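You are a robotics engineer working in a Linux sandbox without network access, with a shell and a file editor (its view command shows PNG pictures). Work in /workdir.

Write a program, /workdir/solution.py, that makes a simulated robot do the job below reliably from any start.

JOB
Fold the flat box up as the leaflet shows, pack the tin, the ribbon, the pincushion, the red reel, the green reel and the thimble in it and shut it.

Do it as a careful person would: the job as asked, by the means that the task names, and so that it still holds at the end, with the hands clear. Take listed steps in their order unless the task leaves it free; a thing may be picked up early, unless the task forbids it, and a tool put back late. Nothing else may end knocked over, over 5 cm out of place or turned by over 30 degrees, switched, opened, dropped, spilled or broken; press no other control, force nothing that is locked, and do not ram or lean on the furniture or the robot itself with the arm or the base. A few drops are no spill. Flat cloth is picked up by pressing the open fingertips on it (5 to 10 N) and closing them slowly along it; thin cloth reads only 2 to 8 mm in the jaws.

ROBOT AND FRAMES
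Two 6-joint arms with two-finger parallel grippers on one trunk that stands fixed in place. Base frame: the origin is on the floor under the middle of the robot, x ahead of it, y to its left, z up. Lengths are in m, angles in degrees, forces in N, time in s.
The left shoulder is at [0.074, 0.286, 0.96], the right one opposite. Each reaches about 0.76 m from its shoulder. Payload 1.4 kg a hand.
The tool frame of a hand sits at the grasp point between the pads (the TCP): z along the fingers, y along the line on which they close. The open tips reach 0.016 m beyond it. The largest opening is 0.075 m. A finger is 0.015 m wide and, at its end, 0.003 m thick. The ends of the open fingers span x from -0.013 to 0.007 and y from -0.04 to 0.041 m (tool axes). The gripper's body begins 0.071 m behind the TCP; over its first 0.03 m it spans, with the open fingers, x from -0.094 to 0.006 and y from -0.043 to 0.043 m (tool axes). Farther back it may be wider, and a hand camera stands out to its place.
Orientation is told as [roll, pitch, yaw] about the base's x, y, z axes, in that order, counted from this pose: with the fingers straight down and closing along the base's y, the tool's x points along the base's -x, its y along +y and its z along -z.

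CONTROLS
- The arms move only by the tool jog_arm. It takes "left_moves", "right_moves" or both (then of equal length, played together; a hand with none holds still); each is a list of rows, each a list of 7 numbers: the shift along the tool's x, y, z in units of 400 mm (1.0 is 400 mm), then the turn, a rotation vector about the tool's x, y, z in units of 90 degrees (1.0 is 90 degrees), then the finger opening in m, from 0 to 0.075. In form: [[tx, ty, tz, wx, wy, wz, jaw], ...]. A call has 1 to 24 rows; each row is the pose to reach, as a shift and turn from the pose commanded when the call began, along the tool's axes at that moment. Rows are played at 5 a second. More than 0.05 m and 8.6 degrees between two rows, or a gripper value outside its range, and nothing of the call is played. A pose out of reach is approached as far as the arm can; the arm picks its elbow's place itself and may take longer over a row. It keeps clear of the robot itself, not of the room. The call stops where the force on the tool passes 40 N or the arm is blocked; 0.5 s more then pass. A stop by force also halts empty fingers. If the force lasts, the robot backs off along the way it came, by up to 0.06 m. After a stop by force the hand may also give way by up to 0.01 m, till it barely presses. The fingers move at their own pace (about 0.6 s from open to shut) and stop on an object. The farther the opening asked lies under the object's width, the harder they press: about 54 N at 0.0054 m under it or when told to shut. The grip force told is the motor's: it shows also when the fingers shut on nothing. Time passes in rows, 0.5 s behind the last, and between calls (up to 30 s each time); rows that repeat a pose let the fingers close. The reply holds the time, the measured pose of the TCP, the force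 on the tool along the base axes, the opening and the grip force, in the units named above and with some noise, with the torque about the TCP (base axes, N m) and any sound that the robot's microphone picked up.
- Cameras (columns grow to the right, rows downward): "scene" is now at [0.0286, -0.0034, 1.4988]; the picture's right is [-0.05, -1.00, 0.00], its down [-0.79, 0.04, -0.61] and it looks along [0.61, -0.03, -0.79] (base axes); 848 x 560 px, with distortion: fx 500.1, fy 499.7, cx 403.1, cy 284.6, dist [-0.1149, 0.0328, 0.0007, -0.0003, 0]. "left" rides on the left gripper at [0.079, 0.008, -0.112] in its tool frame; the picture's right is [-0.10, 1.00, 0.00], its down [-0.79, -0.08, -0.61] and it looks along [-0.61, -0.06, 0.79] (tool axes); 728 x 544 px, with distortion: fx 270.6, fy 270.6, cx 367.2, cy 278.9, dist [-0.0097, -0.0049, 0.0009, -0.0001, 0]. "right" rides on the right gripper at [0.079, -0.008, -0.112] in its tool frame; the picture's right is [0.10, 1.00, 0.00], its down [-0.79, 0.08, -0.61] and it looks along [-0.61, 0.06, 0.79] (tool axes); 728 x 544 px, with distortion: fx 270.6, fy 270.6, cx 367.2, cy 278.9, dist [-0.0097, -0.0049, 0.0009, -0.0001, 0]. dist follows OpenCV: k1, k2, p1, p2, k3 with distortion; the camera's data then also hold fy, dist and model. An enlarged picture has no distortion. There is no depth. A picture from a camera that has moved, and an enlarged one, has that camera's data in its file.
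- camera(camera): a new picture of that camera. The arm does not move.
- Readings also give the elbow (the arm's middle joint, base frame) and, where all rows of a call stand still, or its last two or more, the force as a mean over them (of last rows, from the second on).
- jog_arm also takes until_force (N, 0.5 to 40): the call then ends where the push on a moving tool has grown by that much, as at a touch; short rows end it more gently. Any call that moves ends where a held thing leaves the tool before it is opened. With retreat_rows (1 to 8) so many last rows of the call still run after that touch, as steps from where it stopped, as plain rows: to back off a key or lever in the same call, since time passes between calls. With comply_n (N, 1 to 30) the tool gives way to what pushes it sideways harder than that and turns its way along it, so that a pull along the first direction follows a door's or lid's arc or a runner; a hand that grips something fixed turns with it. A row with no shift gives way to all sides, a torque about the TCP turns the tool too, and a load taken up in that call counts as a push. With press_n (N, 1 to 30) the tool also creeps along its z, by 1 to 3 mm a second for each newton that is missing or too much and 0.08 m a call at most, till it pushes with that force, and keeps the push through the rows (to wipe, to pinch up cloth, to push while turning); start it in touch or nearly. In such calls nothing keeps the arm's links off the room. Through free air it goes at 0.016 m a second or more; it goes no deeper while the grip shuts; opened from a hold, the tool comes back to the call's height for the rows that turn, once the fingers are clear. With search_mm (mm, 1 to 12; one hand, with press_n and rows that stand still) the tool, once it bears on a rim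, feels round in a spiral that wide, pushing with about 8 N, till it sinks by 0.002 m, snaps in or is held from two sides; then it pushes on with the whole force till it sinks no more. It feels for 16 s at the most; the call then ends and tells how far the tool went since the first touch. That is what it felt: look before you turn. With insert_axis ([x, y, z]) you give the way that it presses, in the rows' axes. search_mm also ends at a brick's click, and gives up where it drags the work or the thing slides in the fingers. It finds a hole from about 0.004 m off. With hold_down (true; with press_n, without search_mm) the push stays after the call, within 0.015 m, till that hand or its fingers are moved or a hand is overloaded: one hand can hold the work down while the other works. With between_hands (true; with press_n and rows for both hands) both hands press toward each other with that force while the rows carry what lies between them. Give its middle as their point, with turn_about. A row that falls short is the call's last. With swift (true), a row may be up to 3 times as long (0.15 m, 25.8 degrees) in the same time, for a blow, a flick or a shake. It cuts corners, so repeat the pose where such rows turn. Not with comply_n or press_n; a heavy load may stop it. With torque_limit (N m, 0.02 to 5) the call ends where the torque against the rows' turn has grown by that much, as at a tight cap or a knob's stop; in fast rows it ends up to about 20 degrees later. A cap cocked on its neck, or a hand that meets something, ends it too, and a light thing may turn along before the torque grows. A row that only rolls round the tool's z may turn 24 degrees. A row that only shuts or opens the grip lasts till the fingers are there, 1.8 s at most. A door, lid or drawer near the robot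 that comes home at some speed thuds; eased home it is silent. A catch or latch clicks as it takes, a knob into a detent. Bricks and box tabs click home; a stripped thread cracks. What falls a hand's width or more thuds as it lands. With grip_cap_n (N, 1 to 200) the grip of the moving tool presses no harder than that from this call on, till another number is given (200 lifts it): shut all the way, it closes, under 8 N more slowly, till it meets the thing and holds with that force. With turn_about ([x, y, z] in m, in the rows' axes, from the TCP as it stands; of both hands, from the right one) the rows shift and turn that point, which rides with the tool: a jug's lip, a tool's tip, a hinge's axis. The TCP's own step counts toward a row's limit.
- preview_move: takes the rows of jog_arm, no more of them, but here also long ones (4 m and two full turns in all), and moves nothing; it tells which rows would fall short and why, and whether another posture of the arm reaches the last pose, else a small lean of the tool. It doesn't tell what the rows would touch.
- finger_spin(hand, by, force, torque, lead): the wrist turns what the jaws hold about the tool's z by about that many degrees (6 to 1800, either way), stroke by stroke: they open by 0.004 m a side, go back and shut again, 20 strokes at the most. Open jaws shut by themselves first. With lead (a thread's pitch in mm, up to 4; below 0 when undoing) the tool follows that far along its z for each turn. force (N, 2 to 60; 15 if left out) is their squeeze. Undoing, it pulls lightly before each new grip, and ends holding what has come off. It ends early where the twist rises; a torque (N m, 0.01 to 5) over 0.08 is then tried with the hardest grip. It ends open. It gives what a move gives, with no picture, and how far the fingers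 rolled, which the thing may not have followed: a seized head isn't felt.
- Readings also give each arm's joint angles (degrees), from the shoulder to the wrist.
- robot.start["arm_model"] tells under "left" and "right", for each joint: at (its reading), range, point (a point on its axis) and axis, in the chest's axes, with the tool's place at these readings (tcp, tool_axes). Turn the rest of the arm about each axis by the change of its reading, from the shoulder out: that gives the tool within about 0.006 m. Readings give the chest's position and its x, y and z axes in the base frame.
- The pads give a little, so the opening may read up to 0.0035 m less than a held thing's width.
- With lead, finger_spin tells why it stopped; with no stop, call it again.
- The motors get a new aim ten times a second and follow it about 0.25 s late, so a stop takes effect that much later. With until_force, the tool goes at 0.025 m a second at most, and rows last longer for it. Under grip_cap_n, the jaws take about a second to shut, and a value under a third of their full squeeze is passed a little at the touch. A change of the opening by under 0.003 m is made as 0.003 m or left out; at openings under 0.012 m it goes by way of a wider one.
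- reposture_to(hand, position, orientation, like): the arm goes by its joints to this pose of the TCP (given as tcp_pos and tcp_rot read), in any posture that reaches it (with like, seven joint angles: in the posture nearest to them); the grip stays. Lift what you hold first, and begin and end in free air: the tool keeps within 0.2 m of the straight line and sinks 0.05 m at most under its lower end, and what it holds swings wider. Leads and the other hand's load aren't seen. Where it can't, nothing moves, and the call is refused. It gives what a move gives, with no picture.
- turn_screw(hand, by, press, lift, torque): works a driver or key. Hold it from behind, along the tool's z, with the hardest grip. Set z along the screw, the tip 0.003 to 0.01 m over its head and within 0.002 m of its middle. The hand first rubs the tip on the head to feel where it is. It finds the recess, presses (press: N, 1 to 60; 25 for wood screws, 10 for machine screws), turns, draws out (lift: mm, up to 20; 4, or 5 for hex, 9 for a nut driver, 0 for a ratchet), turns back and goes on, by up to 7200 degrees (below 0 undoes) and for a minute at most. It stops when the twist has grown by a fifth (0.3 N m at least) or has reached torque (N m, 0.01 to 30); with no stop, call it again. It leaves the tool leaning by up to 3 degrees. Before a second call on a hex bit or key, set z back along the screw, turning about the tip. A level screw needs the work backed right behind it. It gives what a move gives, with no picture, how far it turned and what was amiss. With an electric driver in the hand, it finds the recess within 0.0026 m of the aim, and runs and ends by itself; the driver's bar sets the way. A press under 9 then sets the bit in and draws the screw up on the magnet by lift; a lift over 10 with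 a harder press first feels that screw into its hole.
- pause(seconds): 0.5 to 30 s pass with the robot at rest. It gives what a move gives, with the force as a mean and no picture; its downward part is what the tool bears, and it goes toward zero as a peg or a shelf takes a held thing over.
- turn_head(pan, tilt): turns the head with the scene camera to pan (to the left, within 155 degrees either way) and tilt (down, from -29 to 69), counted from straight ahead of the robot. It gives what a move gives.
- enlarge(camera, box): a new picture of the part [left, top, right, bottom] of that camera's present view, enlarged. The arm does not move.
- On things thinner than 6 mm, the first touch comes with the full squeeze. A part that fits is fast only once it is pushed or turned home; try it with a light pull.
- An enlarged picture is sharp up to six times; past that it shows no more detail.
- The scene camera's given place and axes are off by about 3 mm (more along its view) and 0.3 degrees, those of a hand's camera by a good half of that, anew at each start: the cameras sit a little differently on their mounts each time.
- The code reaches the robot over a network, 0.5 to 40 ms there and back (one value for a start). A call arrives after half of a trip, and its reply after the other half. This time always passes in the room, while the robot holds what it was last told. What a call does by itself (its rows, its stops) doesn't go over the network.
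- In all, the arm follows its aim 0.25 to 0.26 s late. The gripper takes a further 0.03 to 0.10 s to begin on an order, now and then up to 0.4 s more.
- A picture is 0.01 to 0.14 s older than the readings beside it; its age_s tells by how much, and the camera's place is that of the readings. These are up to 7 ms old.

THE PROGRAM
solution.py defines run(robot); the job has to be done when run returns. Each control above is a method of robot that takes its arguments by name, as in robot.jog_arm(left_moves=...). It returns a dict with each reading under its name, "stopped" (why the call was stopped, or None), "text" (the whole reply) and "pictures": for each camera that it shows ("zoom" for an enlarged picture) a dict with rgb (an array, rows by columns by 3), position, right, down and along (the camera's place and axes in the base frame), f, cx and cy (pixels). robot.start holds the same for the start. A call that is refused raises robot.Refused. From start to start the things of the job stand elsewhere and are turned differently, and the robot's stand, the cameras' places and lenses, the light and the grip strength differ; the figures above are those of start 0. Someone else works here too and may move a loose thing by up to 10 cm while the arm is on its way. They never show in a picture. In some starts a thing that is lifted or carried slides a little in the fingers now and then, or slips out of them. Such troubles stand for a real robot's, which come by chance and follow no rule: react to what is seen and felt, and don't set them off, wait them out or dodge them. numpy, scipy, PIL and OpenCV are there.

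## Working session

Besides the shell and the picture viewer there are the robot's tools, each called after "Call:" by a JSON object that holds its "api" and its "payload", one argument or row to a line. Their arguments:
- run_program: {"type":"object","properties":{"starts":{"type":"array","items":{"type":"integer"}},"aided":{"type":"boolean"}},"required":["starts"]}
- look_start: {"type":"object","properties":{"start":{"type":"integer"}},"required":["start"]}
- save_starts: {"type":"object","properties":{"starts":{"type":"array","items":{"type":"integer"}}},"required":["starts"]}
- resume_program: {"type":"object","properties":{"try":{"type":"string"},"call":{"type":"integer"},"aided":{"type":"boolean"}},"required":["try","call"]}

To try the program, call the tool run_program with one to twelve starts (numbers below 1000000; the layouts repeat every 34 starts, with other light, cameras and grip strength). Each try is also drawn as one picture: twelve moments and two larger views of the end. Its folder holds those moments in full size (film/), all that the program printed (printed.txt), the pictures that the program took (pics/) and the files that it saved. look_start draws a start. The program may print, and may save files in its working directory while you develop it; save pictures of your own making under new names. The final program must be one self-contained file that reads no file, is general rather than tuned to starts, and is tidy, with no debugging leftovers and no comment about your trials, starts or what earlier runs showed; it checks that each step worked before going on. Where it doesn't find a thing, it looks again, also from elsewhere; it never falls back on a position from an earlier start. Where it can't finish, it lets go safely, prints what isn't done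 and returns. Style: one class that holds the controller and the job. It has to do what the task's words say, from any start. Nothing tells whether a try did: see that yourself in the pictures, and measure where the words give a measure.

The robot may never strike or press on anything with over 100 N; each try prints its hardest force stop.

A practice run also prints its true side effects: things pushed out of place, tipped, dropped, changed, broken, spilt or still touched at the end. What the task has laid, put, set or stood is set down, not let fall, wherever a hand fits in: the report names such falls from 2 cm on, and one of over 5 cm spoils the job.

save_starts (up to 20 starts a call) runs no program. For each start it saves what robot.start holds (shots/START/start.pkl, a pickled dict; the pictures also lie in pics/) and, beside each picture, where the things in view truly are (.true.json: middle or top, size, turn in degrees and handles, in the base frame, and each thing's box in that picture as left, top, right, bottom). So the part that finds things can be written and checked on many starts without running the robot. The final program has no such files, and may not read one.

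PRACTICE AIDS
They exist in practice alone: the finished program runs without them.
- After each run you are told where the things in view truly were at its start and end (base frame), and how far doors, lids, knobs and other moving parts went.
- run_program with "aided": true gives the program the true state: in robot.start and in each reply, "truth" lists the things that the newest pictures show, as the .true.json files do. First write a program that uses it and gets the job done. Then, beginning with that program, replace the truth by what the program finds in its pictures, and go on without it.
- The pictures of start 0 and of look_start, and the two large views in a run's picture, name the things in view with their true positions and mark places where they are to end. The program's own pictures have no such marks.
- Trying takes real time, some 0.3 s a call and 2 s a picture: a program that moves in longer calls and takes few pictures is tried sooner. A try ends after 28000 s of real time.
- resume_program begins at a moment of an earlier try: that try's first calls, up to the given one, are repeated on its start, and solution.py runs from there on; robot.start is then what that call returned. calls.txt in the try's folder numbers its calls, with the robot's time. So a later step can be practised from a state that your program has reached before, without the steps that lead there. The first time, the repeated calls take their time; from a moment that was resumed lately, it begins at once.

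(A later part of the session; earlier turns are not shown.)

```bash
cd /workdir && cat p1_head.py p2_arm.py
```

```text
"""Folds a flat mailer box, packs six sewing things in it and shuts it. Lengths are in mm."""
from contextlib import suppress
from types import SimpleNamespace

import cv2
import numpy as np
from scipy.linalg import block_diag
from scipy.spatial import ConvexHull
from scipy.spatial.transform import Rotation

LEFT, RIGHT, SCENE = 'left', 'right', 'scene'
HANDS = (LEFT, RIGHT)
X, Y, Z = np.eye(3)
ZERO = np.zeros(3)


class Failed(Exception):
    """A step did not have the effect that it should have."""


class Slipped(Failed):
    """What the fingers held has left them."""


def unit(v):
    return np.asarray(v, float) / np.linalg.norm(v)


def sin(degrees):
    return np.sin(np.radians(degrees))


def cos(degrees):
    return np.cos(np.radians(degrees))


def rotation(vector):
    return cv2.Rodrigues(np.asarray(vector, float))[0]


def rotation_vector(matrix):
    return Rotation.from_matrix(matrix).as_rotvec()


def pose(position=ZERO, axes=np.eye(3)):
    result = np.eye(4)
    result[:3, :3], result[:3, 3] = axes, position
    return result


def shift(x=0, y=0, z=0):
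    return pose((x, y, z))


def turn(axis, degrees, point=ZERO):
    """The turn about the line through point."""
    axes = rotation(unit(axis) * np.radians(degrees))
    return pose(point - axes @ point, axes)


def apply(frame, points):
    return np.asarray(points, float) @ frame[:3, :3].T + frame[:3, 3]


def inverse(frame):
    return pose(-frame[:3, 3] @ frame[:3, :3], frame[:3, :3].T)


def blend(a, b, share):
    return pose(a[:3, 3] + share * (b[:3, 3] - a[:3, 3]),
                a[:3, :3] @ rotation(share * rotation_vector(a[:3, :3].T @ b[:3, :3])))


def stages(a, b, length, degrees):
    """How many steps of that length and turn lead from one pose to the other."""
    angle = np.degrees(np.linalg.norm(rotation_vector(a[:3, :3].T @ b[:3, :3])))
    return max(1, int(np.ceil(max(np.linalg.norm(b[:3, 3] - a[:3, 3]) / length, angle / degrees))))


def tool(tip, along, camera):
    """The pose with the fingertips at tip, the fingers pointing along and the camera on the given side."""
    z = unit(along)
    x = unit(camera - z * (z @ camera))
    return pose(tip, np.c_[x, np.cross(z, x), z])


def leaning(toward, degrees):
    """Straight down, tipped so that the fingers point that many degrees toward a level direction."""
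    return unit(toward) * sin(degrees) - Z * cos(degrees)


def level(heading):
    return X * cos(heading) + Y * sin(heading)


def slanted(tip, heading, lean, roll=0):
    """The pose whose fingers point toward a heading by lean, with the camera behind them and then rolled."""
    return tool(tip, leaning(level(heading), lean), -level(heading)) @ turn(Z, roll)


def key(target, jaw=None, force=ZERO, moment=ZERO, rows=1):
    """A point of a path: fingertip pose, opening, and the force and moment that the hand exerts there."""
    return target, jaw, np.r_[force, moment].astype(float), rows


def bulge(axes, direction, height=0):
    """How far the shut fingers stand out from the middle of their tips in a direction, up to a height above it."""
    corners = np.array([(x, y, 0) for x in (7.5, -7.5) for y in (2.5, -2.5)]) @ axes.T
    edges = np.array([(x, y, -1) for x in (0, -0.95) for y in (0.29, -0.29)]) @ axes.T
    lengths = np.clip((height - corners[:, 2]) / np.maximum(edges[:, 2], 0.1), 0, 70) if height else np.zeros(4)
    return max((corners @ direction).max(), ((corners + edges * lengths[:, None]) @ direction).max())


def ramp(x, *pairs):
    """The value at x of the broken line through x0, y0, x1, y1 and so on."""
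    return np.interp(x, pairs[::2], pairs[1::2])


def swung(out, angle):
    """The direction along a panel that stands at the angle, and the direction in which it folds on."""
    return out * cos(angle) + Z * sin(angle), Z * cos(angle) - out * sin(angle)


# The arms.
MOVING = [0, 1, 3, 4, 5, 6]                                # the joints of a reading that exist
STIFFNESS = np.array([80e3, 80e3, 80e3, 10e3, 10e3, 10e3])   # N mm per radian
FRICTION = np.radians([0.22, 1.35, 1.0, 0.8, 0.75, 0.85])    # how far a joint trails its command
MOST_STRAIN = np.radians(16.5)                             # a joint that trails more counts as blocked
TIP = shift(-3, 0, 12.5)                                   # between the fingertips, in the tool frame
DOWN = np.diag([-1.0, 1, -1])                              # the tool's axes at roll, pitch and yaw 0
OPEN = 75
TRUNK = 160, 790, 850                                      # front, bottom and top of the block under the arms

# Places for the head and the hands: at rest, to watch the box (from its middle), to find the arms' offsets, to search.
HEAD_TURNS = [(6, 60), (18, 52), (-8, 52)]
PARK = {LEFT: tool((300, 520, 900), leaning((1, 1, 0), 15), -X - Y),
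        RIGHT: tool((300, -400, 900), leaning((1, 0, 0), 15), -X)}
WATCH = {LEFT: slanted((-35, 255, 190), -75, 27), RIGHT: slanted((0, -200, 170), 90, 27)}
GAUGE = {LEFT: [slanted((400, 430, 900), -90, 10), slanted((400, 170, 920), 0, 0),
                slanted((440, 110, 860), 90, 0), slanted((400, 370, 860), -90, 47, -90)],
         RIGHT: [slanted((400, -50, 920), 90, 15), slanted((370, 40, 900), 0, 15),
                 slanted((420, 120, 860), 92, 45, 50), slanted((370, 120, 860), 88, 40, -70)]}
LOOKOUTS = [slanted((330, -170, 940), 10, 10), slanted((480, -120, 940), 20, 30), slanted((400, 60, 980), 60, 20)]

# Ways to take a thing: the fingers' lean, and how far they stay short of its middle.
SLANTS = [(22, 0), (30, 0), (40, 0), (50, 0), (55, 0), (58, 0), (55, 7), (58, 7), (55, 14), (1, 0)]
CARRY = 49                                                    # lifts a held thing just over the standing ones
LIFTS = [(-8, 4.5), (12, 3), (-22, 6), (22, 4.5), (2, 7.5)]   # places along an edge, and leans, for taking it up

# The blank: where its creases lie, and how wide the panels are. Its far side is the one away from the robot.
SIDE, WALL, EAR, CARD = 86.5, 53.5, 63.3, 3
FRONT, BACK, LID, FLAP, WING = -66.5, 66.5, 119.6, 243.1, 82


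def mirrored(half):
    return half + [(-x, y) for x, y in half[::-1]]


def blank():
    """Each panel: its parent, a point of its crease, the way outward from that, and its outline when flat."""
    panels = {
        'base': (None, ZERO, X, mirrored([(SIDE, FRONT), (SIDE, BACK)])),
        'front': ('base', FRONT * Y, -Y, mirrored([(SIDE, FRONT), (88, -71.5), (88, -119.5)])),
        'top': ('front', -119.5 * Y, -Y, mirrored([(84, -119.5), (84, -126.3)])),
        'inner': ('top', -126.3 * Y, -Y, mirrored([(83.5, -126.3), (81.2, -177), (66, -177), (62.8, -180),
                                                   (32.8, -180), (28.5, -177)])),
        'back': ('base', BACK * Y, Y, mirrored([(87, BACK), (87, LID)])),
        'lid': ('back', LID * Y, Y, mirrored([(83, LID), (83, FLAP)])),
        'flap': ('lid', FLAP * Y, Y, mirrored([(77.3, FLAP), (65.5, 287.7)]))}
    for sign, name in ((1, 'far'), (-1, 'near')):
        def outline(points, along=1):
            return [(sign * x, along * y) for x, y in points]
        panels[name + ' side'] = ('base', sign * SIDE * X, sign * X,
                                  outline([(SIDE, -63.5), (140, -63.5), (140, 63.5), (SIDE, 63.5)]))
        panels[name + ' wing'] = ('lid', sign * WING * X, sign * X,
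                                  outline([(WING, 126.3), (92, 128.3), (100, 133.5), (109, 143.5), (118.5, 158),
                                           (127.6, 176), (127.6, 218.7), (WING, 237.5)]))
        for along, end in ((1, ' back ear'), (-1, ' front ear')):
            panels[name + end] = (name + ' side', along * EAR * Y, along * Y,
                                  outline([(90, EAR), (138.2, EAR), (138.2, 103), (128, 123), (90, 123)], along))
    return panels


PANELS = blank()


def folded(angles):
    """How each panel is moved from where it lies flat, with the creases at these angles."""
    frames = {}
    for name, (parent, point, out, _) in PANELS.items():
        fold = turn(np.cross(out, Z), angles.get(name, 0), point + Z * CARD / 2)
        frames[name] = frames[parent] @ fold if parent else fold
    return frames


def one_finger(tip, out, lean, jaw, force, tilt=0, rows=1, camera=Y):
    """The key at which the outer of the open fingers exerts a force with its tip. The fingers point inward
    by lean and away from the camera's side by tilt."""
    hand = turn(np.cross(Z, out), lean) @ turn(np.cross(camera, Z), -tilt) @ tool(ZERO, -Z, camera)
    middle = tip - hand[:3, 1] * np.sign(hand[:3, 1] @ out) * jaw / 2
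    return key(shift(*middle) @ hand, jaw, force, np.cross(tip - middle, force), rows)


def nudge(y, z, lean, force=ZERO, rows=1, x=0):
    """The key at which shut fingers that point toward the front by lean push on the card."""
    return key(shift(x, y, z) @ turn(X, -lean) @ tool(ZERO, -Z, -X), 0, force, rows=rows)



class BoxPacker:
    """Controller, vision and job. Paths are given in the frame self.box: its origin is on the table
    under the middle of the box's base, x runs along the front wall and y toward the lid."""

    def __init__(self, robot):
        self.robot = robot
        self.state = dict(robot.start)
        self.spread = np.diag(DOUBT ** 2)
        self.adopt(GUESS.copy())
        self.chain, self.tints, self.sounds = {}, {}, []
        self.places, self.packed, self.crossed, self.held = {}, {}, set(), {}
        self.misses = dict.fromkeys(THINGS, 0)
        self.goal, self.sent, self.jaw, self.trunk_gap = {}, {}, {}, 3
        self.load, self.bias, self.lead, self.strain = {}, {}, {}, {}
        chest = pose(np.multiply(self.state['chest position'], 1000), np.transpose(self.state['chest axes']))
        for hand in HANDS:
            model = robot.start['arm_model'][hand]
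            axes = np.array(model['axis'])[MOVING] @ chest[:3, :3].T
            end = Rotation.from_matrix(np.transpose(model['tool_axes'])).as_matrix()
            self.chain[hand] = dict(
                zero=np.radians(model['at'])[MOVING], limits=np.radians(model['range'])[MOVING].T,
                points=apply(chest, np.array(model['point'])[MOVING] * 1000),
                axes=axes / np.linalg.norm(axes, axis=1)[:, None],
                tip=chest @ pose(np.multiply(model['tcp'], 1000), end) @ TIP)
            self.jaw[hand] = self.width(hand)
            self.trust(hand)

    # ---------------------------------------------------------------- readings and kinematics

    def call(self, name, **arguments):
        """Uses one of the robot's controls and keeps the readings; a refusal counts as a stop."""
        try:
            reply = getattr(self.robot, name)(**arguments)
        except self.robot.Refused as refusal:
            return {'stopped': f'{name} was refused: {refusal}', 'text': ''}
        self.state.update(reply)
        self.sounds.append(str(reply.get('heard')))
        return reply

    def width(self, hand):
        return self.state[hand + '_grip_width'] * 1000

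    def forward(self, hand, joints):
        """The fingertip pose and its Jacobian at these joint angles."""
        chain, frame, points, axes = self.chain[hand], np.eye(4), [], []
        for point, axis, angle in zip(chain['points'], chain['axes'], joints - chain['zero']):
            points.append(apply(frame, point))
            axes.append(frame[:3, :3] @ axis)
            step = rotation(axis * angle)
            frame = frame @ pose(point - step @ point, step)
        frame = frame @ chain['tip']
        return frame, np.vstack([np.cross(axes, frame[:3, 3] - points).T, np.transpose(axes)])

    def actual(self, hand, joints):
        """As forward, for joint readings and with what is known of the arm's errors."""
        frame, jacobian = self.forward(hand, joints + self.offset[hand])
        return self.stand[hand] @ frame, jacobian

    def solve(self, hand, target, joints, firm=200):
        """The readings nearest to joints that put the fingertips at target (base frame), within
        the joints' ranges, and the miss that remains; firm is the mm that a radian counts for."""
        low, high = self.chain[hand]['limits'] + np.radians([[2, 2, 21, 1, 5, 2], [-2, -2, -5, -1, -5, -2]])
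        weights = np.array([1, 1, 1, firm, firm, firm])
        joints = np.clip(joints, low, high)
        for _ in range(40):
            frame, jacobian = self.actual(hand, joints)
            miss = weights * np.r_[target[:3, 3] - frame[:3, 3], rotation_vector(target[:3, :3] @ frame[:3, :3].T)]
            jacobian, damping = jacobian * weights[:, None], 10 + 100 * min(20, np.abs(miss).max())
            for _ in range(2):
                step = np.linalg.solve(jacobian.T @ jacobian + damping * np.eye(6), jacobian.T @ miss)
                jacobian[:, ((joints <= low) & (step < 0)) | ((joints >= high) & (step > 0))] = 0
            if np.abs(step).max() < 2e-5:
                break
            joints = np.clip(joints + step * min(1, 0.4 / np.abs(step).max()), low, high)
        return joints, np.abs(miss).max()

    def posture(self, hand, target, firm=200):
        """As solve, from a plain elbow-up posture whose roll suits the target."""
        chain = self.chain[hand]
        away = target[:3, 3] - 200 * target[:3, 2] - chain['points'][0]
        heading = np.arctan2(away[1], away[0])
        joints = np.r_[heading * np.sign(chain['axes'][0][2]), np.radians([35, 85, 50, 90, 0])]
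        camera = self.forward(hand, joints)[0][:3, :3].T @ target[:3, 0]
        joints[5] = -np.arctan2(camera[1], camera[0]) * np.sign(-chain['axes'][5] @ chain['tip'][:3, 2])
        return self.solve(hand, target, joints, firm=firm)

    def reaches(self, hand, *targets):
        return all(self.posture(hand, self.box @ target)[1] < 0.5 for target in targets)

    def joints(self, hand):
        """The joint readings, sharpened by the finer reading of the tool's pose."""
        axes = Rotation.from_euler('xyz', self.state[hand + '_tcp_rot'], degrees=True).as_matrix() @ DOWN
        read = pose(np.multiply(self.state[hand + '_tcp_pos'], 1000), axes) @ TIP
        joints = np.radians(self.state[hand + '_joint angles'])[MOVING]
        frame, jacobian = self.forward(hand, joints)
        miss = np.r_[read[:3, 3] - frame[:3, 3], rotation_vector(axes @ frame[:3, :3].T)]
        weights = np.array([1, 1, 1, 200, 200, 200])
        jacobian = jacobian * weights[:, None]
        return joints + np.linalg.solve(jacobian.T @ jacobian + 1e3 * np.eye(6), jacobian.T @ (miss * weights))

    def where(self, hand):
        """The measured fingertip pose."""
        return inverse(self.box) @ self.actual(hand, self.joints(hand))[0]

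    def aim(self, hand):
        """The fingertip pose last asked for."""
        return inverse(self.box) @ self.actual(hand, self.goal[hand])[0]

    def compliance(self, hand, direction):
        """How far the fingertips give for each newton along a direction."""
        levers = self.forward(hand, self.goal[hand])[1][:3].T @ self.box[:3, :3] @ direction
        return levers @ (levers / STIFFNESS)

    # ---------------------------------------------------------------- motion

    def restate(self, hand):
        """States the last command anew as an absolute pose, as rows only count from the one before.
        Tells whether the robot took it."""
        angles = Rotation.from_matrix(self.sent[hand][:3, :3] @ DOWN).as_euler('xyz', degrees=True)
        return 'clock' in self.call('reposture_to', hand=hand, position=(self.sent[hand][:3, 3] / 1000).tolist(),
                                    orientation=angles.tolist(), like=self.state[hand + '_joint angles'])

    def relax(self, hand, standing=None):
        """Makes the command equal to where the arm stands; if that is refused, the standing command remains."""
        self.goal[hand] = np.radians(self.state[hand + '_joint angles'])[MOVING]
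        self.sent[hand] = self.forward(hand, self.goal[hand])[0] @ inverse(TIP)
        for store in (self.load, self.bias, self.lead, self.strain):
            store[hand] = np.zeros(6)
        if not self.restate(hand) and standing is not None:
            self.sent[hand] = standing

    def commands(self, hand, joints, load):
        """The tool pose to send so that the soft joints come to rest at joints while exerting load."""
        strain = self.forward(hand, joints)[1].T @ load / STIFFNESS + self.bias[hand]
        strain *= min(1, MOST_STRAIN / max(np.abs(strain).max(), 1e-9))
        change = 10 * (joints - self.goal[hand]) + strain - self.strain[hand]
        self.lead[hand] = np.clip(self.lead[hand] + np.clip(change, -0.025, 0.025), -FRICTION, FRICTION)
        self.goal[hand], self.strain[hand], self.load[hand] = joints, strain, load
        margins = np.radians([[0.5, 0.5, 14, 0.3, 1, 0.5], [-0.5, -0.5, -1, -0.3, -1, -0.5]])
        low, high = self.chain[hand]['limits'] + margins
        frame = self.forward(hand, np.clip(joints + strain + self.lead[hand], low, high))[0]
        return off_trunk(frame, self.trunk_gap) @ inverse(TIP)

    def play(self, plans, **options):
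        """Plays, for one hand or both, rows of (joints, opening, load in the base frame)."""
        rows = {hand: [] for hand in plans}
        last = {hand: self.sent[hand] for hand in plans}
        for i in range(max(map(len, plans.values()))):
            now = {hand: plan[min(i, len(plan) - 1)] for hand, plan in plans.items()}
            targets = {hand: self.commands(hand, joints, load) for hand, (joints, _, load) in now.items()}
            count = max(stages(last[hand], targets[hand], 48, 8.3) for hand in plans)
            for hand in plans:
                self.jaw[hand] = float(np.clip(now[hand][1], 0, OPEN))
                rows[hand] += [(blend(last[hand], targets[hand], (k + 1) / count), self.jaw[hand])
                               for k in range(count)]
            last = targets
        for first in range(0, len(rows[hand]), 24):
            moves, standing = {}, dict(self.sent)
            for hand in plans:
                part = rows[hand][first:first + 24]
                steps = [inverse(self.sent[hand]) @ target for target, _ in part]
                moves[hand + '_moves'] = [
                    np.r_[step[:3, 3] / 400, rotation_vector(step[:3, :3]) / (np.pi / 2), jaw / 1000].tolist()
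                    for step, (_, jaw) in zip(steps, part)]
                self.sent[hand] = part[-1][0]
            preview, due = self.call('preview_move', **moves)['text'], self.state['clock'] + 0.2 * len(part)
            if 'fall short' in preview:
                self.trunk_gap = min(13, self.trunk_gap + 5 * ("robot's body" in preview))
                for hand in plans:
                    self.relax(hand, standing[hand])
                raise Failed(preview)
            stopped = self.call('jog_arm', **moves, **options)['stopped']
            if stopped or self.state['clock'] < due:
                for hand in plans:
                    self.relax(hand)
                raise (Slipped if 'left the tool' in str(stopped) else Failed)(stopped or 'the move ended early')

    def plan(self, hand, keys, pace=16, slack=8):
        """Rows along straight lines through the keys, which may be missed by slack."""
        joints, jaw, load = self.goal[hand], self.jaw[hand], self.load[hand]
        start, rows = self.box @ self.aim(hand), []
        for target, next_jaw, next_load, least in keys:
            target = self.box @ target
            next_jaw = jaw if next_jaw is None else next_jaw
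            next_load = (next_load.reshape(2, 3) @ self.box[:3, :3].T).ravel()
            count = max(least, stages(start, target, pace, pace / 4))
            for share in np.linspace(0, 1, count + 1)[1:]:
                joints, miss = self.solve(hand, blend(start, target, share), joints)
                if miss > slack:
                    raise Failed(f'the {hand} hand cannot reach {target[:3, 3].round()}')
                rows.append((joints, jaw + share * (next_jaw - jaw), load + share * (next_load - load)))
            start, jaw, load = target, next_jaw, next_load
        return rows

    def move(self, hand, *keys, pace=16, rest=1, slack=8):
        """Moves one hand through the keys, by pace a row, and rests there for some rows."""
        rows = self.plan(hand, keys, pace, slack)
        self.play({hand: rows + rows[-1:] * rest})

    def together(self, left, right, rest=2):
        """Moves both hands through their keys, which lie so close that each takes the rows it asks for."""
        plans = {hand: self.plan(hand, keys, 48) for hand, keys in zip(HANDS, (left, right))}
        self.play({hand: rows + rows[-1:] * rest for hand, rows in plans.items()})

    def correct(self, hand, gain=0.8):
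        """Adds what the arm lags behind its aim to the commands that follow."""
        most = np.radians([3, 4, 4, 12, 12, 8])
        self.bias[hand] = np.clip(self.bias[hand] + gain * (self.goal[hand] - self.joints(hand)), -most, most)

    def settle(self, hand, tolerance=1.5):
        """Brings the fingertips, in free air, to their aim."""
        for gain in (0.9, 0.6, 0.6):
            if np.linalg.norm((self.where(hand) - self.aim(hand))[:3, 3]) < tolerance:
                return
            self.correct(hand, gain)
            self.play({hand: [(self.goal[hand], self.jaw[hand], self.load[hand])] * 3})

    def track(self, hand, keys, stride):
        """Moves through the keys against a load that is only roughly known."""
        for first in range(0, len(keys), stride):
            self.move(hand, *keys[first:first + stride])
            self.correct(hand)

    def grip(self, hand, jaw, cap=200):
        """Sets the opening with the hand at rest and tells the width that results."""
        for _ in range(3):
            with suppress(Slipped):     # closing fingers may touch something and lose it again
                self.play({hand: [(self.goal[hand], jaw, self.load[hand])] * 3}, grip_cap_n=cap)
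                break
        return self.width(hand)

    def unload(self, hand):
        """Eases off all force."""
        bias, load = self.bias[hand], self.load[hand]
        if bias.any() or load.any():
            jacobian = self.forward(hand, self.goal[hand])[1]
            self.load[hand] = load + np.linalg.lstsq(jacobian.T, bias * STIFFNESS, rcond=1e-5)[0]
            self.bias[hand] = np.zeros(6)
            self.move(hand, key(self.aim(hand), rows=3), rest=0)

    def over(self, target, z):
        """The pose that much higher, and clear of the trunk."""
        return inverse(self.box) @ off_trunk(self.box @ shift(z=z) @ target)

    def rise(self, hand, z):
        self.move(hand, *[key(self.over(self.aim(hand), z * share)) for share in (0.3, 0.65, 1)], slack=25)

    def descend(self, hand, target, jaw, height=110):
        """Travels to above the target, takes a glance at the box and comes down."""
        above = [self.over(target, z) for z in np.linspace(max(0, height - 25 - target[2, 3]), 0, 4)]
        self.travel(hand, above[0], jaw, height, 25)
        self.glance(hand)
        if self.posture(hand, self.box @ target)[1] > 8:
            raise Failed(f'the {hand} hand cannot reach the box')
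        self.move(hand, *map(key, above[1:-1]), key(target), pace=26, rest=2, slack=30)

    def travel(self, hand, target, jaw=None, height=110, slack=8):
        """Goes up to the height, over, and down to the target, which may be missed by slack."""
        self.unload(hand)
        start, target = self.box @ self.aim(hand), self.box @ target
        final, miss = self.posture(hand, target)
        if miss > slack:
            raise Failed(f'the {hand} hand cannot reach {target[:3, 3].round()}')
        ceiling = max(self.box[2, 3] + height, min(start[2, 3], target[2, 3]))
        columns = []
        for frame, joints in ((start, self.goal[hand]), (target, final)):
            rise = max(0, ceiling - frame[2, 3])
            columns.append([joints])
            for z in np.linspace(0, rise, int(np.ceil(rise / 25)) + 1)[1:]:
                columns[-1].append(self.solve(hand, off_trunk(shift(z=z) @ frame), columns[-1][-1], firm=30)[0])
        first, last = columns[0][-1], columns[1][-1]
        ends = [self.actual(hand, joints)[0] for joints in (first, last)]
        count = max(stages(*ends, 36, 360), int(np.degrees(np.abs(last - first).max()) / 6) + 1)
        over = []
        for share in np.linspace(0, 1, count + 1)[1:-1]:
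            joints = first + share * (last - first)
            frame = self.actual(hand, joints)[0]
            frame[2, 3] = ends[0][2, 3] + share * (ends[1][2, 3] - ends[0][2, 3])
            over.append(self.solve(hand, off_trunk(frame), joints, firm=30)[0])
        jaw = self.jaw[hand] if jaw is None else jaw
        rows = [(joints, self.jaw[hand], np.zeros(6)) for joints in columns[0]]
        rows += [(joints, jaw, np.zeros(6)) for joints in over + columns[1][:0:-1]]
        if len(columns[1]) > 1:
            self.play({hand: rows + rows[-1:]})
            self.verify(hand)
            rows = []
        self.play({hand: rows + [(final, jaw, np.zeros(6))] * 3})

    def verify(self, hand):
        """Makes sure that a hand in free air is about where it was sent, allowing for its sag."""
        for _ in range(2):
            if np.linalg.norm((self.where(hand) - self.aim(hand))[:3, 3] + 5 * Z) < 19:
                return
            self.restate(hand)
        raise Failed(f'the {hand} hand fell short')

    def park(self, hand, height=110):
        self.travel(hand, inverse(self.box) @ PARK[hand], None, height, 60)

    def look_from(self, hand, viewpoint):
        """Takes the open hand to about this pose of the base frame."""
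        self.travel(hand, inverse(self.box) @ viewpoint, OPEN, slack=60)
```

```bash
cd /workdir && sed -n 1,300p p4_job.py
```

```text
    # ---------------------------------------------------------------- trying and checking

    def back_out(self, hand):
        """Frees a hand from whatever it touches, backing out along the fingers."""
        self.unload(hand)
        if hand in self.held:
            self.put_back(hand)
        if self.jaw[hand] < self.width(hand) - 1:
            self.grip(hand, self.width(hand) + 16)
        if self.aim(hand)[2, 3] < 100:
            self.move(hand, key(self.over(self.aim(hand) @ shift(z=-45), 0)), slack=25)

    def let_go(self):
        for hand in HANDS:
            for _ in range(3):
                try:
                    self.back_out(hand)
                    break
                except Failed as trouble:
                    print(f'letting go: {trouble}')

    def inspect(self, ranges=None):
        """Steps back with both hands and surveys the box."""
        for hand in HANDS:
            self.unload(hand)
        middle = shift(*np.clip(self.box[:3, 3], (350, 60, 0), (460, 240, 999)))
        for hand in HANDS:
            self.look_from(hand, middle @ WATCH[hand])
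        self.survey(HANDS, ranges or {})

    def succeeds(self, task, step, *arguments):
        """Runs a step; if it fails, says why and frees the hands."""
        try:
            step(*arguments)
            return True
        except Failed as trouble:
            print(f'{task}: {trouble}')
            self.let_go()
            return False

    def attempt(self, task, done, action, check, tries=5):
        """Repeats an action, which is told the number of the try, until the check shows the task done."""
        for count in range(tries):
            if done():
                return
            self.succeeds(task, action, count)
            if not any(self.succeeds(task, check) for _ in range(3)):
                raise Failed(f'{task} could not be checked')
        if not done():
            raise Failed(f'{task} did not work')

    def find_blank(self):
        """Looks for the blank from the head, which is turned elsewhere if need be."""
        for pan, tilt in HEAD_TURNS:
            self.call('turn_head', pan=pan, tilt=tilt)
            self.overview = self.look(SCENE)
            with suppress(Failed):
                self.search(self.overview, 270, np.arange(-180, 180, 4))
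                return self.survey((), {})
            del self.tints[SCENE]
        raise Failed('the blank is not to be seen')

    def get_bearings(self):
        """Finds the blank and the table, and from views of the blank how far the arms are off their readings."""
        for hand in HANDS:
            self.relax(hand)
        for hand in HANDS:
            self.park(hand)
        for _ in range(3):
            self.find_blank()
            views = []
            for hand in HANDS:
                for target in GAUGE[hand]:
                    self.look_from(hand, target)
                    views.append(self.look(hand))
                self.park(hand)
            if self.conflicts(self.look(SCENE)) < 6:
                for index, view in enumerate(views):
                    self.fit([view], (48, 36, 24, 14, 8, 4, 4)[2 * bool(index % len(GAUGE[LEFT])):])
                self.measure_table()
                return self.choose_places()
        raise Failed('the blank does not lie still')

    def choose_places(self):
        """Where the box is to lie: its x for work on its far side, on its near side, for tipping it over its near
        side, which then has to lie on the table, and for the rest; and its y for work on the tray and on the lid."""
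        self.middle = max(390, self.edge + 95)
        self.far = min(self.middle, self.leaflet - 185, max(400, self.edge + 70))
        self.near = max(self.middle, min(404, self.leaflet - 145))
        self.inside = max(self.near, self.edge + 144)
        self.tray_y, self.lid_y = np.array([226, 100]) - (self.middle - 390) * np.array([0.6, 1])

    # ---------------------------------------------------------------- handling card

    def hold(self, x, y, force, heading, least, roll):
        """Presses the card on the table with the shut right fingers, which point toward the heading."""
        for lean in range(least, 56, 5):
            target = slanted((x, y, CARD), heading, lean, roll)
            target = shift(z=bulge(target[:3, :3], -Z)) @ target
            if self.reaches(RIGHT, shift(*level(heading) * 15) @ target):
                break
        self.descend(RIGHT, shift(z=14) @ target, 0)
        self.settle(RIGHT, 3)
        self.move(RIGHT, key(target, rows=3), key(target, force=-Z * force, rows=4))

    def pinch(self, hand, target, jaw=50, thick=CARD):
        """Takes a standing panel by its faces from above."""
        self.descend(hand, target, jaw, 85)
        self.settle(hand, 2.5)
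        width = self.grip(hand, 0)
        if not thick - 2.5 < width < thick + 3.5:
            raise Failed(f'the {hand} hand holds {width:.1f} mm instead of the card')

    def release(self, hand, jaw=30):
        """Lets go of a standing panel."""
        self.unload(hand)
        self.grip(hand, jaw)
        self.rise(hand, 45)

    def lift_edge(self, crease, out, width, push, lean, camera=Y):
        """Raises a panel from the table: one left finger presses on its edge and takes it up by friction."""
        def at(angle, inward, down=0, clear=ZERO, rows=1):
            along, normal = swung(out, angle)
            tip = crease + (Z - normal) * CARD / 2 + along * width - Z * ramp(angle, 28, 0, 48, 8, 72, 16)
            force = normal * ramp(angle, 0, 0, 10, 2.5, 30, 2) - out * inward - Z * down
            return one_finger(tip + clear, out, lean, 50, force, 0, rows, camera)
        self.descend(LEFT, *at(0, 0, clear=8 * out + 12 * Z)[:2])
        self.settle(LEFT)
        pressing = self.load[RIGHT][2] * Z
        self.move(RIGHT, key(self.aim(RIGHT), force=pressing + push / 3 * out, rows=2), rest=0)
        self.move(LEFT, at(0, 0, 10, 5 * out, 4), at(0, 0, 5, 5 * out), at(0, 6.5, 5, rows=4), at(0, 6.5, 12, rows=3))
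        self.move(LEFT, at(0, push, rows=3), *[at(angle, push * ramp(angle, 44, 1, 66, 0.4))
                                               for angle in (3, 7, 12, 18, 24, 30, 36, 42, 48, 54, 60, 66)])
        self.show('lift')  # DEV
        self.move(LEFT, at(50, 0, clear=10 * out + 5 * Z, rows=5))

    def tip_up(self, hand, holder, sign, degrees):
        """Tips what the hand has pinched over one side of the base, where the holder keeps a panel flat."""
        arc = [key(turn(Y, sign * angle, sign * SIDE * X) @ self.aim(hand)) for angle in np.linspace(0, degrees, 10)]
        self.move(hand, *arc, rest=12)
        self.show('tipped', hand)  # DEV
        self.move(hand, *arc[:-4:-1], rest=0)
        aside = self.over(shift(x=20 * sign) @ self.aim(holder), 25)
        self.move(holder, key(self.aim(holder), rows=3), key(aside), rest=0)
        self.move(hand, *arc[-4::-1], rest=2)
        self.release(hand)

    def overfold(self, name, along_crease, width, last, hard=0, steep=0, tilt=25, camera=Y):
        """Pushes a partly raised panel far past upright, so that it springs back to about upright. The finger
        follows the edge's arc, with the force that the crease asks for; hard is added near the end. There the
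        push turns downward by steep, so as not to slide off a narrow panel."""
        _, point, out, _ = PANELS[name]
        crease, angle = point + along_crease * np.abs(np.cross(Z, out)), np.clip(self.angles[name] - 2, 15, 50)
        first_depth = min(18, width * sin(angle) - ramp(angle, 15, 1, 22, 4))

        def at(angle, force=0, clear=ZERO, rows=1):
            along, normal = swung(out, angle)
            depth = ramp(angle, 45, first_depth, 68, 19, 90, 17, 120, 14)
            tip = crease + (Z - normal) * CARD / 2 + along * width - depth * (Z if angle < 90 else along)
            push = swung(out, angle + ramp(angle, 135, 0, 157, steep))[1] * force * ramp(angle, 15, 0.3, 70, 1)
            push -= out * (force > 0) * ramp(angle, 40, 4, 70, 0)
            lean, jaw = ramp(angle, 70, 7, 110, 0), ramp(angle, 84, 50, 120, 30)
            return one_finger(tip + Z * 7 * sin(tilt) + clear, out, lean, jaw, push, tilt, rows, camera)
        self.descend(LEFT, *at(angle, 0, 12 * out + 18 * Z)[:2])
        self.settle(LEFT, 2.5)
        force, upright = 2.7, min(95, last - 15)
        self.move(LEFT, at(angle, 0, 8 * out + 2 * Z, 4), at(angle, rows=2), at(angle, force, rows=3),
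                  *[at(a, force) for a in np.linspace(angle, upright, 14)])
        self.show('upright')  # DEV
        angle, steps = upright, ((112, 0.4), (128, 0.4), (142, 0.4 + hard / 2)) if last > 142 else ()
        for goal, more in (*steps, (last, 0.5 + hard / 2), (last, 0), (last, 0)):
            normal = swung(out, angle)[1]
            lag = (self.aim(LEFT) - self.where(LEFT))[:3, 3] @ normal
            force = np.clip(force + more + np.clip(0.7 * lag / self.compliance(LEFT, normal), -3, 2.5), 1, 16)
            self.move(LEFT, *[at(a, force) for a in np.linspace(angle, goal, 4)[1:]], rest=2)
            angle = goal
        self.call('pause', seconds=2)
        self.show('over')  # DEV
        self.unload(LEFT)
        self.move(LEFT, *[at(a) for a in np.linspace(last, last * 0.6 - 18, 7)])

    def raise_panel(self, name, start, finish, last, least, wanted):
        """Starts a crease and folds it until it rests at the least angle or more."""
        def action(count):
            nonlocal last, pushed
            if self.angles[name] < 9:
                return start(count)
            if pushed and self.angles[name] > least - 22:
                last = min(168, last + min(7, (wanted - self.angles[name]) / 0.9))
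            finish(last)
            pushed = True
        pushed = False
        self.attempt(f'folding the {name}', lambda: self.angles[name] >= least, action,
                     lambda: self.inspect({name: (0, 125), **{ear: (-54, 10) for ear in carried(name)[1:]}}), 9)

    # ---------------------------------------------------------------- moving the box

    def assume(self, place):
        """Takes the box to have arrived at this pose."""
        self.belief[PLACE] = *place[:2, 3], self.box[2, 3], np.degrees(np.arctan2(place[1, 0], place[0, 0]))
        self.adopt(self.belief)

    def press_points(self, motions):
        """Where on the flat card the hands can press all through these motions; only the left one if need be."""
        flat = {name: frame for name, frame in self.panels().items() if frame[2, 2] > cos(5)}
        points = apply(self.box, grid(np.array([0, 50, CARD]), 240, 10).reshape(-1, 3))
        slid = apply(inverse(motions[len(motions) * 3 // 4]) @ motions[-1], points)
        above = self.box[:3, 3] + 1e5 * Z
        points = points[np.all([covered(flat, above, where + 14 * level(heading) - above)
                                for where in (points, slid) for heading in range(0, 360, 60)], axis=0)]
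        paths = np.array([apply(motion, points) for motion in motions])
        margins = [np.minimum(paths[..., 0] - max(310, self.edge + 20),
                              reach - np.linalg.norm((paths - self.chain[hand]['points'][0])[..., :2], axis=2)).min(0)
                   for hand, reach in ((LEFT, 520), (RIGHT, 600))]
        apart = (paths[:, :, None, 1] - paths[:, None, :, 1]).min(0) - 190
        both = np.minimum(np.minimum.outer(*margins), apart / 3)
        if both.max() > 0:
            return points[list(np.unravel_index(both.argmax(), both.shape))]
        middle = np.linalg.norm(points - apply(self.box, 50 * Y), axis=1)
        return points[[(np.minimum(margins[0], 0) * 9 - middle).argmax()]]

    def drag(self, goal, stroke):
        """Presses on the flat blank and slides it toward the goal. The card follows the fingers only in part."""
        start, end = self.box @ shift(y=50), goal @ shift(y=50)
        end = blend(start, end, 1 / stages(start, end, stroke, 0.3 * stroke))
        for reached in [blend(start, end, share) for share in (1, 0.7, 0.45)] + [pose(end[:3, 3], start[:3, :3])]:
            count = max(4, stages(start, reached, 9, 3))
            motions = [blend(start, reached, share) @ inverse(start) for share in np.linspace(0, 1.25, count + 1)]
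            points = self.press_points(motions)
            if len(points) == 2:
                break
        plans = {}
        for hand, point, heading in zip(HANDS, points, (-45, 55)):
            path = apply(inverse(self.box), [apply(motion, point) for motion in motions])
            heading, lean, samples = heading - self.belief[PLACE][3], 28, path[[0, count // 2, -1]]
            while lean < 50 and not self.reaches(hand, *[slanted(tip, heading, lean) for tip in samples]):
                lean, heading = lean + 3, heading + 5 * (hand == RIGHT)
            first = slanted(bulge(slanted(ZERO, 0, lean)[:3, :3], -Z) * Z, heading, lean)
            self.travel(hand, shift(*path[0] + 14 * Z) @ first, 0)
            self.settle(hand, 3)
            self.move(hand, key(shift(*path[0]) @ first, rows=3), key(shift(*path[0]) @ first, force=-9 * Z, rows=3))
            pulls = [4 * step / max(1, np.linalg.norm(step)) for step in np.diff(path, axis=0)]
            plans[hand] = self.plan(hand, [key(shift(*tip) @ first, force=pull - 9 * Z)
                                           for tip, pull in zip(path[1:], pulls)], 48)
        self.play({hand: rows + rows[-1:] * 2 for hand, rows in plans.items()})
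        self.show('dragged', None)  # DEV
        self.assume(reached @ shift(y=-50))

    def side_grip(self):
        """The pose that holds the far side wall."""
        return slanted(SIDE * X + swung(X, self.angles['far side'])[0] * 30 + 20 * Y, -90, 28)

    def carry(self, hand, goal):
        """Takes the pinched box to the goal, just clear of the table."""
        grip, motion = self.aim(hand), inverse(self.box) @ goal
        self.move(hand, key(shift(z=4) @ grip), key(shift(z=4) @ motion @ grip), key(motion @ grip))
        self.assume(goal)
        self.release(hand)

    def bring(self, x, y, slack=1):
        """Brings the box to this place, square to the robot."""
        goal = shift(x, y, self.box[2, 3])

        def action(count):
            if self.angles['far side'] < 60:
                self.drag(goal, (175, 175, 90)[count % 3])
            elif self.angles['front'] < 60:
                self.pinch(LEFT, self.side_grip())
                self.carry(LEFT, goal)
            else:
                grips = [slanted((-15, -63, 28), 0, lean) for lean in (15, 22, 30, 38)]
                reached = [grip for grip in grips
                           if self.reaches(RIGHT, shift(z=20) @ grip, inverse(self.box) @ goal @ grip)]
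                self.pinch(RIGHT, (reached or grips[-1:])[0], 40, 9.8)
                self.carry(RIGHT, goal)

        def done():
            return np.all(np.abs(self.belief[PLACE] - (x, y, TABLE, 0)) / slack < (14, 17, 99, 6))
        self.attempt('placing the box', done, action, self.inspect, 9)

    # ---------------------------------------------------------------- the side walls and their ears

    def fold_side(self, sign):
        """Folds up the far (1) or the near (-1) side wall while the right hand holds the base down."""
        def hold():
            self.hold(*((-30, -45, 21, 88, 40, -70) if sign > 0 else (22, -45, 22, 92, 45, 50)))

        def start(count):
            self.bring(x if sign > 0 else self.inside, self.tray_y)
            if sign < 0 and count % 3 < 2:
                self.hold(-113, -35, 16, 99, 45, 58)
                self.pinch(LEFT, self.side_grip())
                self.tip_up(LEFT, RIGHT, sign, 47 + 2 * count)
            else:
                hold()
                along, lean = LIFTS[count % len(LIFTS) if sign > 0 else count // 3]
                self.lift_edge(np.array([sign * SIDE, along, 0]), sign * X, WALL, 7.5 + sign, lean)

        def finish(last):
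```

```bash
cd /workdir && sed -n 300,590p p4_job.py
```

```text
        def finish(last):
            self.bring(x, self.tray_y)
            hold()
            self.overfold(name, 28, WALL, last, hard=5)
        name, x = ('far side', self.far) if sign > 0 else ('near side', self.near)
        self.raise_panel(name, start, finish, 149 + sign, 78, 90)

    def fold_ear(self, across, lengthwise, last=157):
        """Takes an ear from above and turns it until it lies almost against its side wall. An ear that is
        left standing out would jam the wall that rises behind it."""
        side = 'far' if across > 0 else 'near'
        name = side + (' back ear' if lengthwise > 0 else ' front ear')
        hinge, axis = np.array([across * SIDE, lengthwise * EAR, 0]), across * lengthwise * Z
        reach, lean = (49, 12 * (lengthwise > 0)) if across > 0 else (45, 0)     # the fingers clear the side wall
        grip = tool(hinge + lengthwise * reach * Y + 32 * Z, leaning(-lengthwise * Y, lean), lengthwise * across * Y)

        def turned(angle, twist=0):
            return key(turn(axis, angle, hinge) @ grip, moment=axis * twist)

        def forced(angles):
            return [turned(angle, 50 + 1.4 * angle) for angle in angles]

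        def action(count):
            nonlocal folded_in
            self.bring(self.middle, self.tray_y)
            self.hold(10, -165, 17, 75, 51, 85)
            first = max(4, self.angles[name])
            tip = apply(folded(self.angles)[name], hinge + (across * 32, lengthwise * reach, CARD / 2))
            self.pinch(LEFT, pose(np.r_[tip[:2], 32], turned(first)[0][:3, :3]), 60)
            self.move(LEFT, *forced(np.linspace(first + 4, last - 16, 18)), pace=32)
            self.correct(LEFT)
            self.move(LEFT, *forced((last - 10, last - 5, last)), rest=12)
            self.show('ear')  # DEV
            held, lag = self.width(LEFT) > 0.5, np.linalg.norm((self.aim(LEFT) - self.where(LEFT))[:2, 3])
            self.unload(LEFT)
            self.move(LEFT, *[turned(angle) for angle in np.linspace(last, 88, 10)], pace=32)
            self.release(LEFT, 26)
            if held:
                folded_in = lag < 13 + 6 * count
                self.expect({name: 88 if folded_in else 80}, 5)
        folded_in = False
        self.attempt(f'folding the {name}', lambda: folded_in, action,
                     lambda: self.inspect({} if self.angles[name] > 70 else {name: (-45, 100)}))

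    # ---------------------------------------------------------------- the front wall

    def roll_front(self):
        """The left hand lifts the box by an ear to let the right one under the front wall, and then holds it down.
        The right fingers raise the wall, roll the inner wall over and end astride both."""
        def at(y, z, lean, jaw, forward=0, upward=0, rows=1):
            hand = turn(X, lean) @ turn(Y, ramp(lean, 0, -28, 30, 0)) @ tool(ZERO, -Z, -X)
            tip, force = np.array([ramp(lean, 0, -39, 30, -45), y, z]), forward * Y + upward * Z
            middle = tip - hand[:3, 1] * jaw / 2
            return key(shift(*middle) @ hand, jaw, force, np.cross(tip - middle, force), rows)
        ear = np.array([-48, EAR, 20])
        grip = slanted(ear, 0, 6)
        self.pinch(LEFT, grip, 44)
        if self.angles['front'] < 30:
            self.travel(RIGHT, *at(-200, 12, 47, 0)[:2])
            self.move(LEFT, key(shift(z=22) @ turn(X, -5, ear) @ grip, rows=5))
            self.move(RIGHT, at(-150, 12, 47, 0), at(-146, 46, 47, 0))
            self.move(LEFT, key(grip, rows=5), key(grip, force=-23 * Z - 3 * Y, rows=5))
            self.track(RIGHT, [at(-136, 54, 47, 0, 1, 2), at(-123, 63, 47, 0, 2, 2), at(-108, 74, 45, 10, 2, 1.5),
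                               at(-91, 84, 42, 25, 3, 1), at(-74, 91, 38, 45, 3)], 5)
            self.show('up', RIGHT)  # DEV
            self.track(RIGHT, [at(-58, 96, 36, 58, 5, -1), at(-42, 92, 35, 64, 5, -2)], 2)
            self.settle(RIGHT, 9)
            self.track(RIGHT, [at(-30, 81, 35, 64, 3, -4), at(-25, 66, 35, 64, 2, -5)], 2)
        else:
            self.travel(RIGHT, *at(-120, 66, 35, 64)[:2])
            self.move(LEFT, key(grip, force=-23 * Z - 3 * Y, rows=5))
            self.track(RIGHT, [at(-90, 66, 35, 64, 2), at(-60, 68, 35, 64, 3), at(-40, 68, 35, 64, 4, -2),
                               at(-25, 66, 35, 64, 2, -5)], 2)
        self.show('over', RIGHT)  # DEV
        if (self.aim(RIGHT) - self.where(RIGHT))[1, 3] > 15:
            raise Failed('the inner wall did not roll over')
        self.release(LEFT)
        self.move(LEFT, key(shift(x=40, y=140, z=110) @ self.aim(LEFT)), slack=30)
        for steps in ([at(-26, 52, 20, 62, 1, -6), at(-25, 40, 12, 56, 0, -6)], [at(-27, 28, 5, 50, 0, -5)],
                      [at(-34, 19, 0, 50, 0, -3)], [at(-37, 19, 0, 50, rows=2)]):
            with suppress(Slipped):     # the closing fingers touch the card and lose it again
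                self.track(RIGHT, steps, 2)
        self.show('down', RIGHT)  # DEV
        with suppress(Slipped):
            self.unload(RIGHT)
        self.grip(RIGHT, 0)
        self.expect({'front': 90, 'top': 75, 'inner': 105}, 3)

    def clicked(self):
        return any('click' in sound for sound in self.sounds)

    def draw_tabs(self):
        """The right fingers, which squeeze the two walls, slide down them and so draw the tabs into their slots."""
        self.show('squeezed', RIGHT)  # DEV
        if not 6 < self.width(RIGHT) < 13:
            raise Failed(f'the rolled wall is {self.width(RIGHT):.0f} mm thick')
        self.grip(RIGHT, 0, 8)
        with suppress(Failed):
            self.move(RIGHT, key(shift(z=-4) @ self.aim(RIGHT), force=X - 20 * Z, rows=6), rest=3)
            self.show('drawn', RIGHT)  # DEV
            self.move(RIGHT, key(shift(x=8) @ self.where(RIGHT), rows=3))
        self.release(RIGHT, OPEN)

    def press_front(self):
        """The left fingers push the tabs home and the wall's top level."""
        self.park(RIGHT)
        self.survey((), {'front': (42, 93)})
        if self.angles['front'] < 80:
            raise Failed('the front wall sprang back')
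        for y, force in ((-60, 18), (-56, 26), (-63, 28)):
            top = slanted((0, y, 57), -90, 5)
            self.descend(LEFT, shift(z=12) @ top, 0)
            self.settle(LEFT, 2)
            self.move(LEFT, key(top, rows=3), key(top, force=-force * Z, rows=6), rest=3)
            self.show('pressed')  # DEV
            self.unload(LEFT)
            if self.clicked():
                return self.expect({'top': 87, 'inner': 93}, 2)
        raise Failed('the tabs did not click')

    def fold_front(self):
        def action(count):
            nonlocal latched
            self.bring(self.middle, self.tray_y)
            if self.angles['front'] <= 80:
                self.roll_front()
                self.draw_tabs()
            elif not self.clicked():
                self.descend(RIGHT, slanted((-25, -60, 22), 0, 38), 44, 85)
                self.grip(RIGHT, 0)
                self.draw_tabs()
            self.press_front()
            latched = True

        def check():
            self.inspect({'front': (0, 100), **({} if self.clicked() else {'top': (0, 100), 'inner': (0, 110)})})
        latched = False
        self.sounds.clear()
        self.attempt('folding the front wall', lambda: latched and self.angles['front'] > 80, action, check)

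    # ---------------------------------------------------------------- the lid

    def fold_wing(self, sign):
        """Starts the far (1) or the near (-1) wing by tipping the box over it, and then folds it up."""
        def start(count):
            self.bring(self.middle if sign > 0 else max(x, self.inside - 8), self.lid_y)
            spot = slanted((sign * 108, 195, CARD), -90, 0)
            self.descend(LEFT, shift(z=12) @ spot, 0)
            self.settle(LEFT, 3)
            self.pinch(RIGHT, slanted((-32, -63, 33), 0, 45) if sign > 0 else slanted((15, -63, 26), 0, 15), 40, 9.8)
            self.move(LEFT, key(spot, rows=3), key(spot, force=-14 * Z, rows=4))
            self.tip_up(RIGHT, LEFT, sign, 43.5 - 3.5 * sign + 2 * min(count, 2))

        def finish(last):
            self.bring(x, self.lid_y)
            self.hold(*((-40, 160, 21, ramp(x, 350, 86, 390, 73), 46, -30) if sign > 0 else (26, 137, 22, 62, 40, 60)))
            self.overfold(name, 200, 45.6, last, steep=21)
        name, x = ('far wing', self.far) if sign > 0 else ('near wing', self.near)
        self.raise_panel(name, start, finish, 157, 90, 98)

    def fold_flap(self):
        """Folds the flap up only part of the way, so that a finger can push it in when the lid comes down."""
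        def hold():
            self.bring(self.middle, self.lid_y)
            self.hold(-33, 155, 23, 70, 46, -30)

        def start(count):
            hold()
            along, lean = LIFTS[count % len(LIFTS)]
            self.lift_edge(np.array([along, FLAP, 0]), Y, 44.6, 8, lean, -X)

        def finish(last):
            hold()
            self.overfold('flap', 8, 44.6, last, tilt=0, camera=-X)
        self.raise_panel('flap', start, finish, 121, 56, 66)

    def fold_back(self):
        """The right hand tips the tray to let the left one under the lid, and then holds it down."""
        def action(count):
            self.bring(self.middle, self.lid_y)
            grip = slanted((-10, -63, 22), 0, 15)
            self.pinch(RIGHT, grip, 44, 9.8)
            self.travel(LEFT, nudge(300, 22, 47)[0], 0)
            self.settle(LEFT, 3)
            self.move(RIGHT, key(turn(X, 12, -68 * Y) @ grip, rows=5))
            self.move(LEFT, nudge(218, 24, 47), nudge(212, 50, 47))
            self.move(RIGHT, key(grip, rows=4), key(grip, force=-12 * Z, moment=-250 * X, rows=3))
            arc = []
            for angle in range(22, 93, 5):
                along, normal = swung(Y, angle)
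                tip = BACK * Y + along * ramp(angle, 16, 153, 45, 150, 72, 100, 90, 46) - normal * 4
                arc.append(nudge(tip[1], tip[2], 47, normal * ramp(angle, 20, 1, 72, 2.5, 90, 6)))
            self.move(LEFT, *arc)
            self.call('pause', seconds=15)
            self.show('back', RIGHT)  # DEV
            self.move(LEFT, nudge(100, 60, 47), nudge(140, 80, 47), nudge(215, 80, 47), nudge(290, 110, 47))
            self.release(RIGHT, 40)
            self.expect({'back': 50}, 10)
        self.attempt('folding the back wall', lambda: self.angles['back'] > 27, action,
                     lambda: self.inspect({'back': (0, 80)}), 4)

    def tuck_lid(self, tuck):
        """One left finger brings the lid over and the other backs the box up. The right fingers first hold
        the front wall down, then bend the flap in."""
        hinge, jaw, rest = np.array([0, BACK, WALL + 1]), 73, self.angles['flap']

        def on_lid(angle, force=2.2, backing=0, clear=0):
            along, normal = swung(Y, angle)
            upper = hinge + along * ramp(angle, 90, 72, 130, 60, 150, 58, 169, 52) - normal * (2.5 + clear)
            lean = min(49, np.degrees(np.arccos(np.clip((BACK + 3.5 + clear - upper[1]) / jaw, 0, 1))))
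            half = (Y * cos(lean) - Z * sin(lean)) * jaw / 2
            return key(shift(*upper + half - 12 * X) @ nudge(0, 0, lean)[0], jaw, normal * force - Y * backing,
                       np.cross(half, -normal * force - Y * backing))

        def on_flap(angle, bend, clear=0):
            along, normal = swung(Y, angle + bend)
            tip = hinge + swung(Y, angle)[0] * (FLAP - LID) + along * 30 - normal * (3.5 + clear)
            return key(shift(*tip + 10 * X) @ nudge(0, 0, -48)[0], 0, normal * max(0, bend - rest) * 0.11)

        def both(path):
            self.together([on_lid(angle, ramp(bend, 66, 2.2, 86, 1.2, 106, 2.6), 0.085 * (bend - rest))
                           for angle, bend in path], [on_flap(angle, bend) for angle, bend in path])

        def by_the_back_wall():
            """Brings over a lid whose crease is bent already: if pushed higher up, its wings would jam on the ears."""
            def push(point, angle, opening, force):
                normal = swung(Y, angle)[1]
                return one_finger(point - 12 * X - normal * 3.5, -Y, -48, opening, normal * force, 0, 2, -X)
            self.travel(LEFT, nudge(215, 70, 48)[0], 0, 170)
            self.move(LEFT, *[push(BACK * Y + 44 * swung(Y, angle)[0], angle, 0, ramp(angle, 45, 0, 90, 6))
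                              for angle in range(36, 91, 6)], rest=4)
            self.show('raised', RIGHT)  # DEV
            self.move(LEFT, push(hinge - 5 * Z, 90, 36, 4), push(hinge + 9 * Z, 90, 50, 2),
                      *[push(hinge + up * swung(Y, 137)[0], 137, 50 + up / 2, 2.5) for up in (24, 44)], on_lid(141))

        def back_off():
            self.move(LEFT, *[on_lid(angle, 0, 0, 6) for angle in np.linspace(155, 72, 10)],
                      key(shift(y=90, z=-20) @ on_lid(72)[0]))
        self.descend(RIGHT, nudge(-58, 70, -50)[0], 0)
        self.settle(RIGHT)
        self.move(RIGHT, nudge(-58, 57, -50, rows=2), nudge(-58, 57, -50, -10 * Z + 2 * Y, rows=4))
        if self.angles['lid'] > 35:
            by_the_back_wall()
        else:
            self.travel(LEFT, shift(y=165, z=-48) @ on_lid(72)[0], jaw, 170)
            self.move(LEFT, key(shift(y=62, z=-42) @ on_lid(72)[0]), *map(on_lid, np.linspace(72, 141, 13)))
        self.move(RIGHT, nudge(-64, 66, -50, rows=4), nudge(-108, 90, -50), nudge(-98, 135, -48),
                  on_flap(141, rest, 18))
        self.settle(RIGHT, 2.5)
        self.show('half', RIGHT)  # DEV
        self.move(RIGHT, on_flap(141, rest, 8))
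        both(np.linspace((141, rest), (144, 86), 7))
        both(np.linspace((144, 86), (148, tuck), 7))
        self.correct(RIGHT)
        both(np.linspace((148, tuck), (154, tuck), 5))
        self.show('bent', RIGHT)  # DEV
        self.correct(RIGHT)
        both(np.linspace((154, tuck), (166, tuck - 4), 9))
        self.show('in', RIGHT)  # DEV
        if self.where(RIGHT)[1, 3] < FRONT + 4:
            self.move(RIGHT, nudge(-105, 105, -48, x=10))
            return back_off()
        self.together([on_lid(168, 3.5)[:3] + (5,)], [nudge(-78, 66, -48, rows=5)])
        self.move(RIGHT, nudge(-105, 105, -48, x=10))
        self.show('let go', RIGHT)  # DEV
        self.move(RIGHT, nudge(-47, 100, -48, x=10))
        self.settle(RIGHT, 2.5)
        self.move(RIGHT, nudge(-46, 80, -48, -2 * Z, 3, 10), nudge(-48, 55, -48, -7 * Z, 6, 10), rest=15)
        self.show('pressed', RIGHT)  # DEV
        self.move(LEFT, key(shift(y=6, z=10) @ self.aim(LEFT), rows=4))
        self.unload(RIGHT)
        self.move(RIGHT, key(shift(z=15) @ self.aim(RIGHT), rows=4), key(shift(y=-60, z=60) @ self.aim(RIGHT)))
        back_off()
        self.expect({'back': 90, 'lid': 90, 'flap': 90}, 5)

    def shut(self):
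        def action(count):
            if self.angles['back'] + self.angles['lid'] < 130:
                if count:
                    self.take_stock()
                self.free_the_flaps_way()
                self.bring(self.middle, self.lid_y)
            self.tuck_lid(min(113, 107 + 3 * count))
        self.attempt('shutting the lid', lambda: self.angles['back'] + self.angles['lid'] > 174, action,
                     lambda: self.inspect({'lid': (0, 100), 'back': (30, 100), 'flap': (30, 110)}), 4)
```

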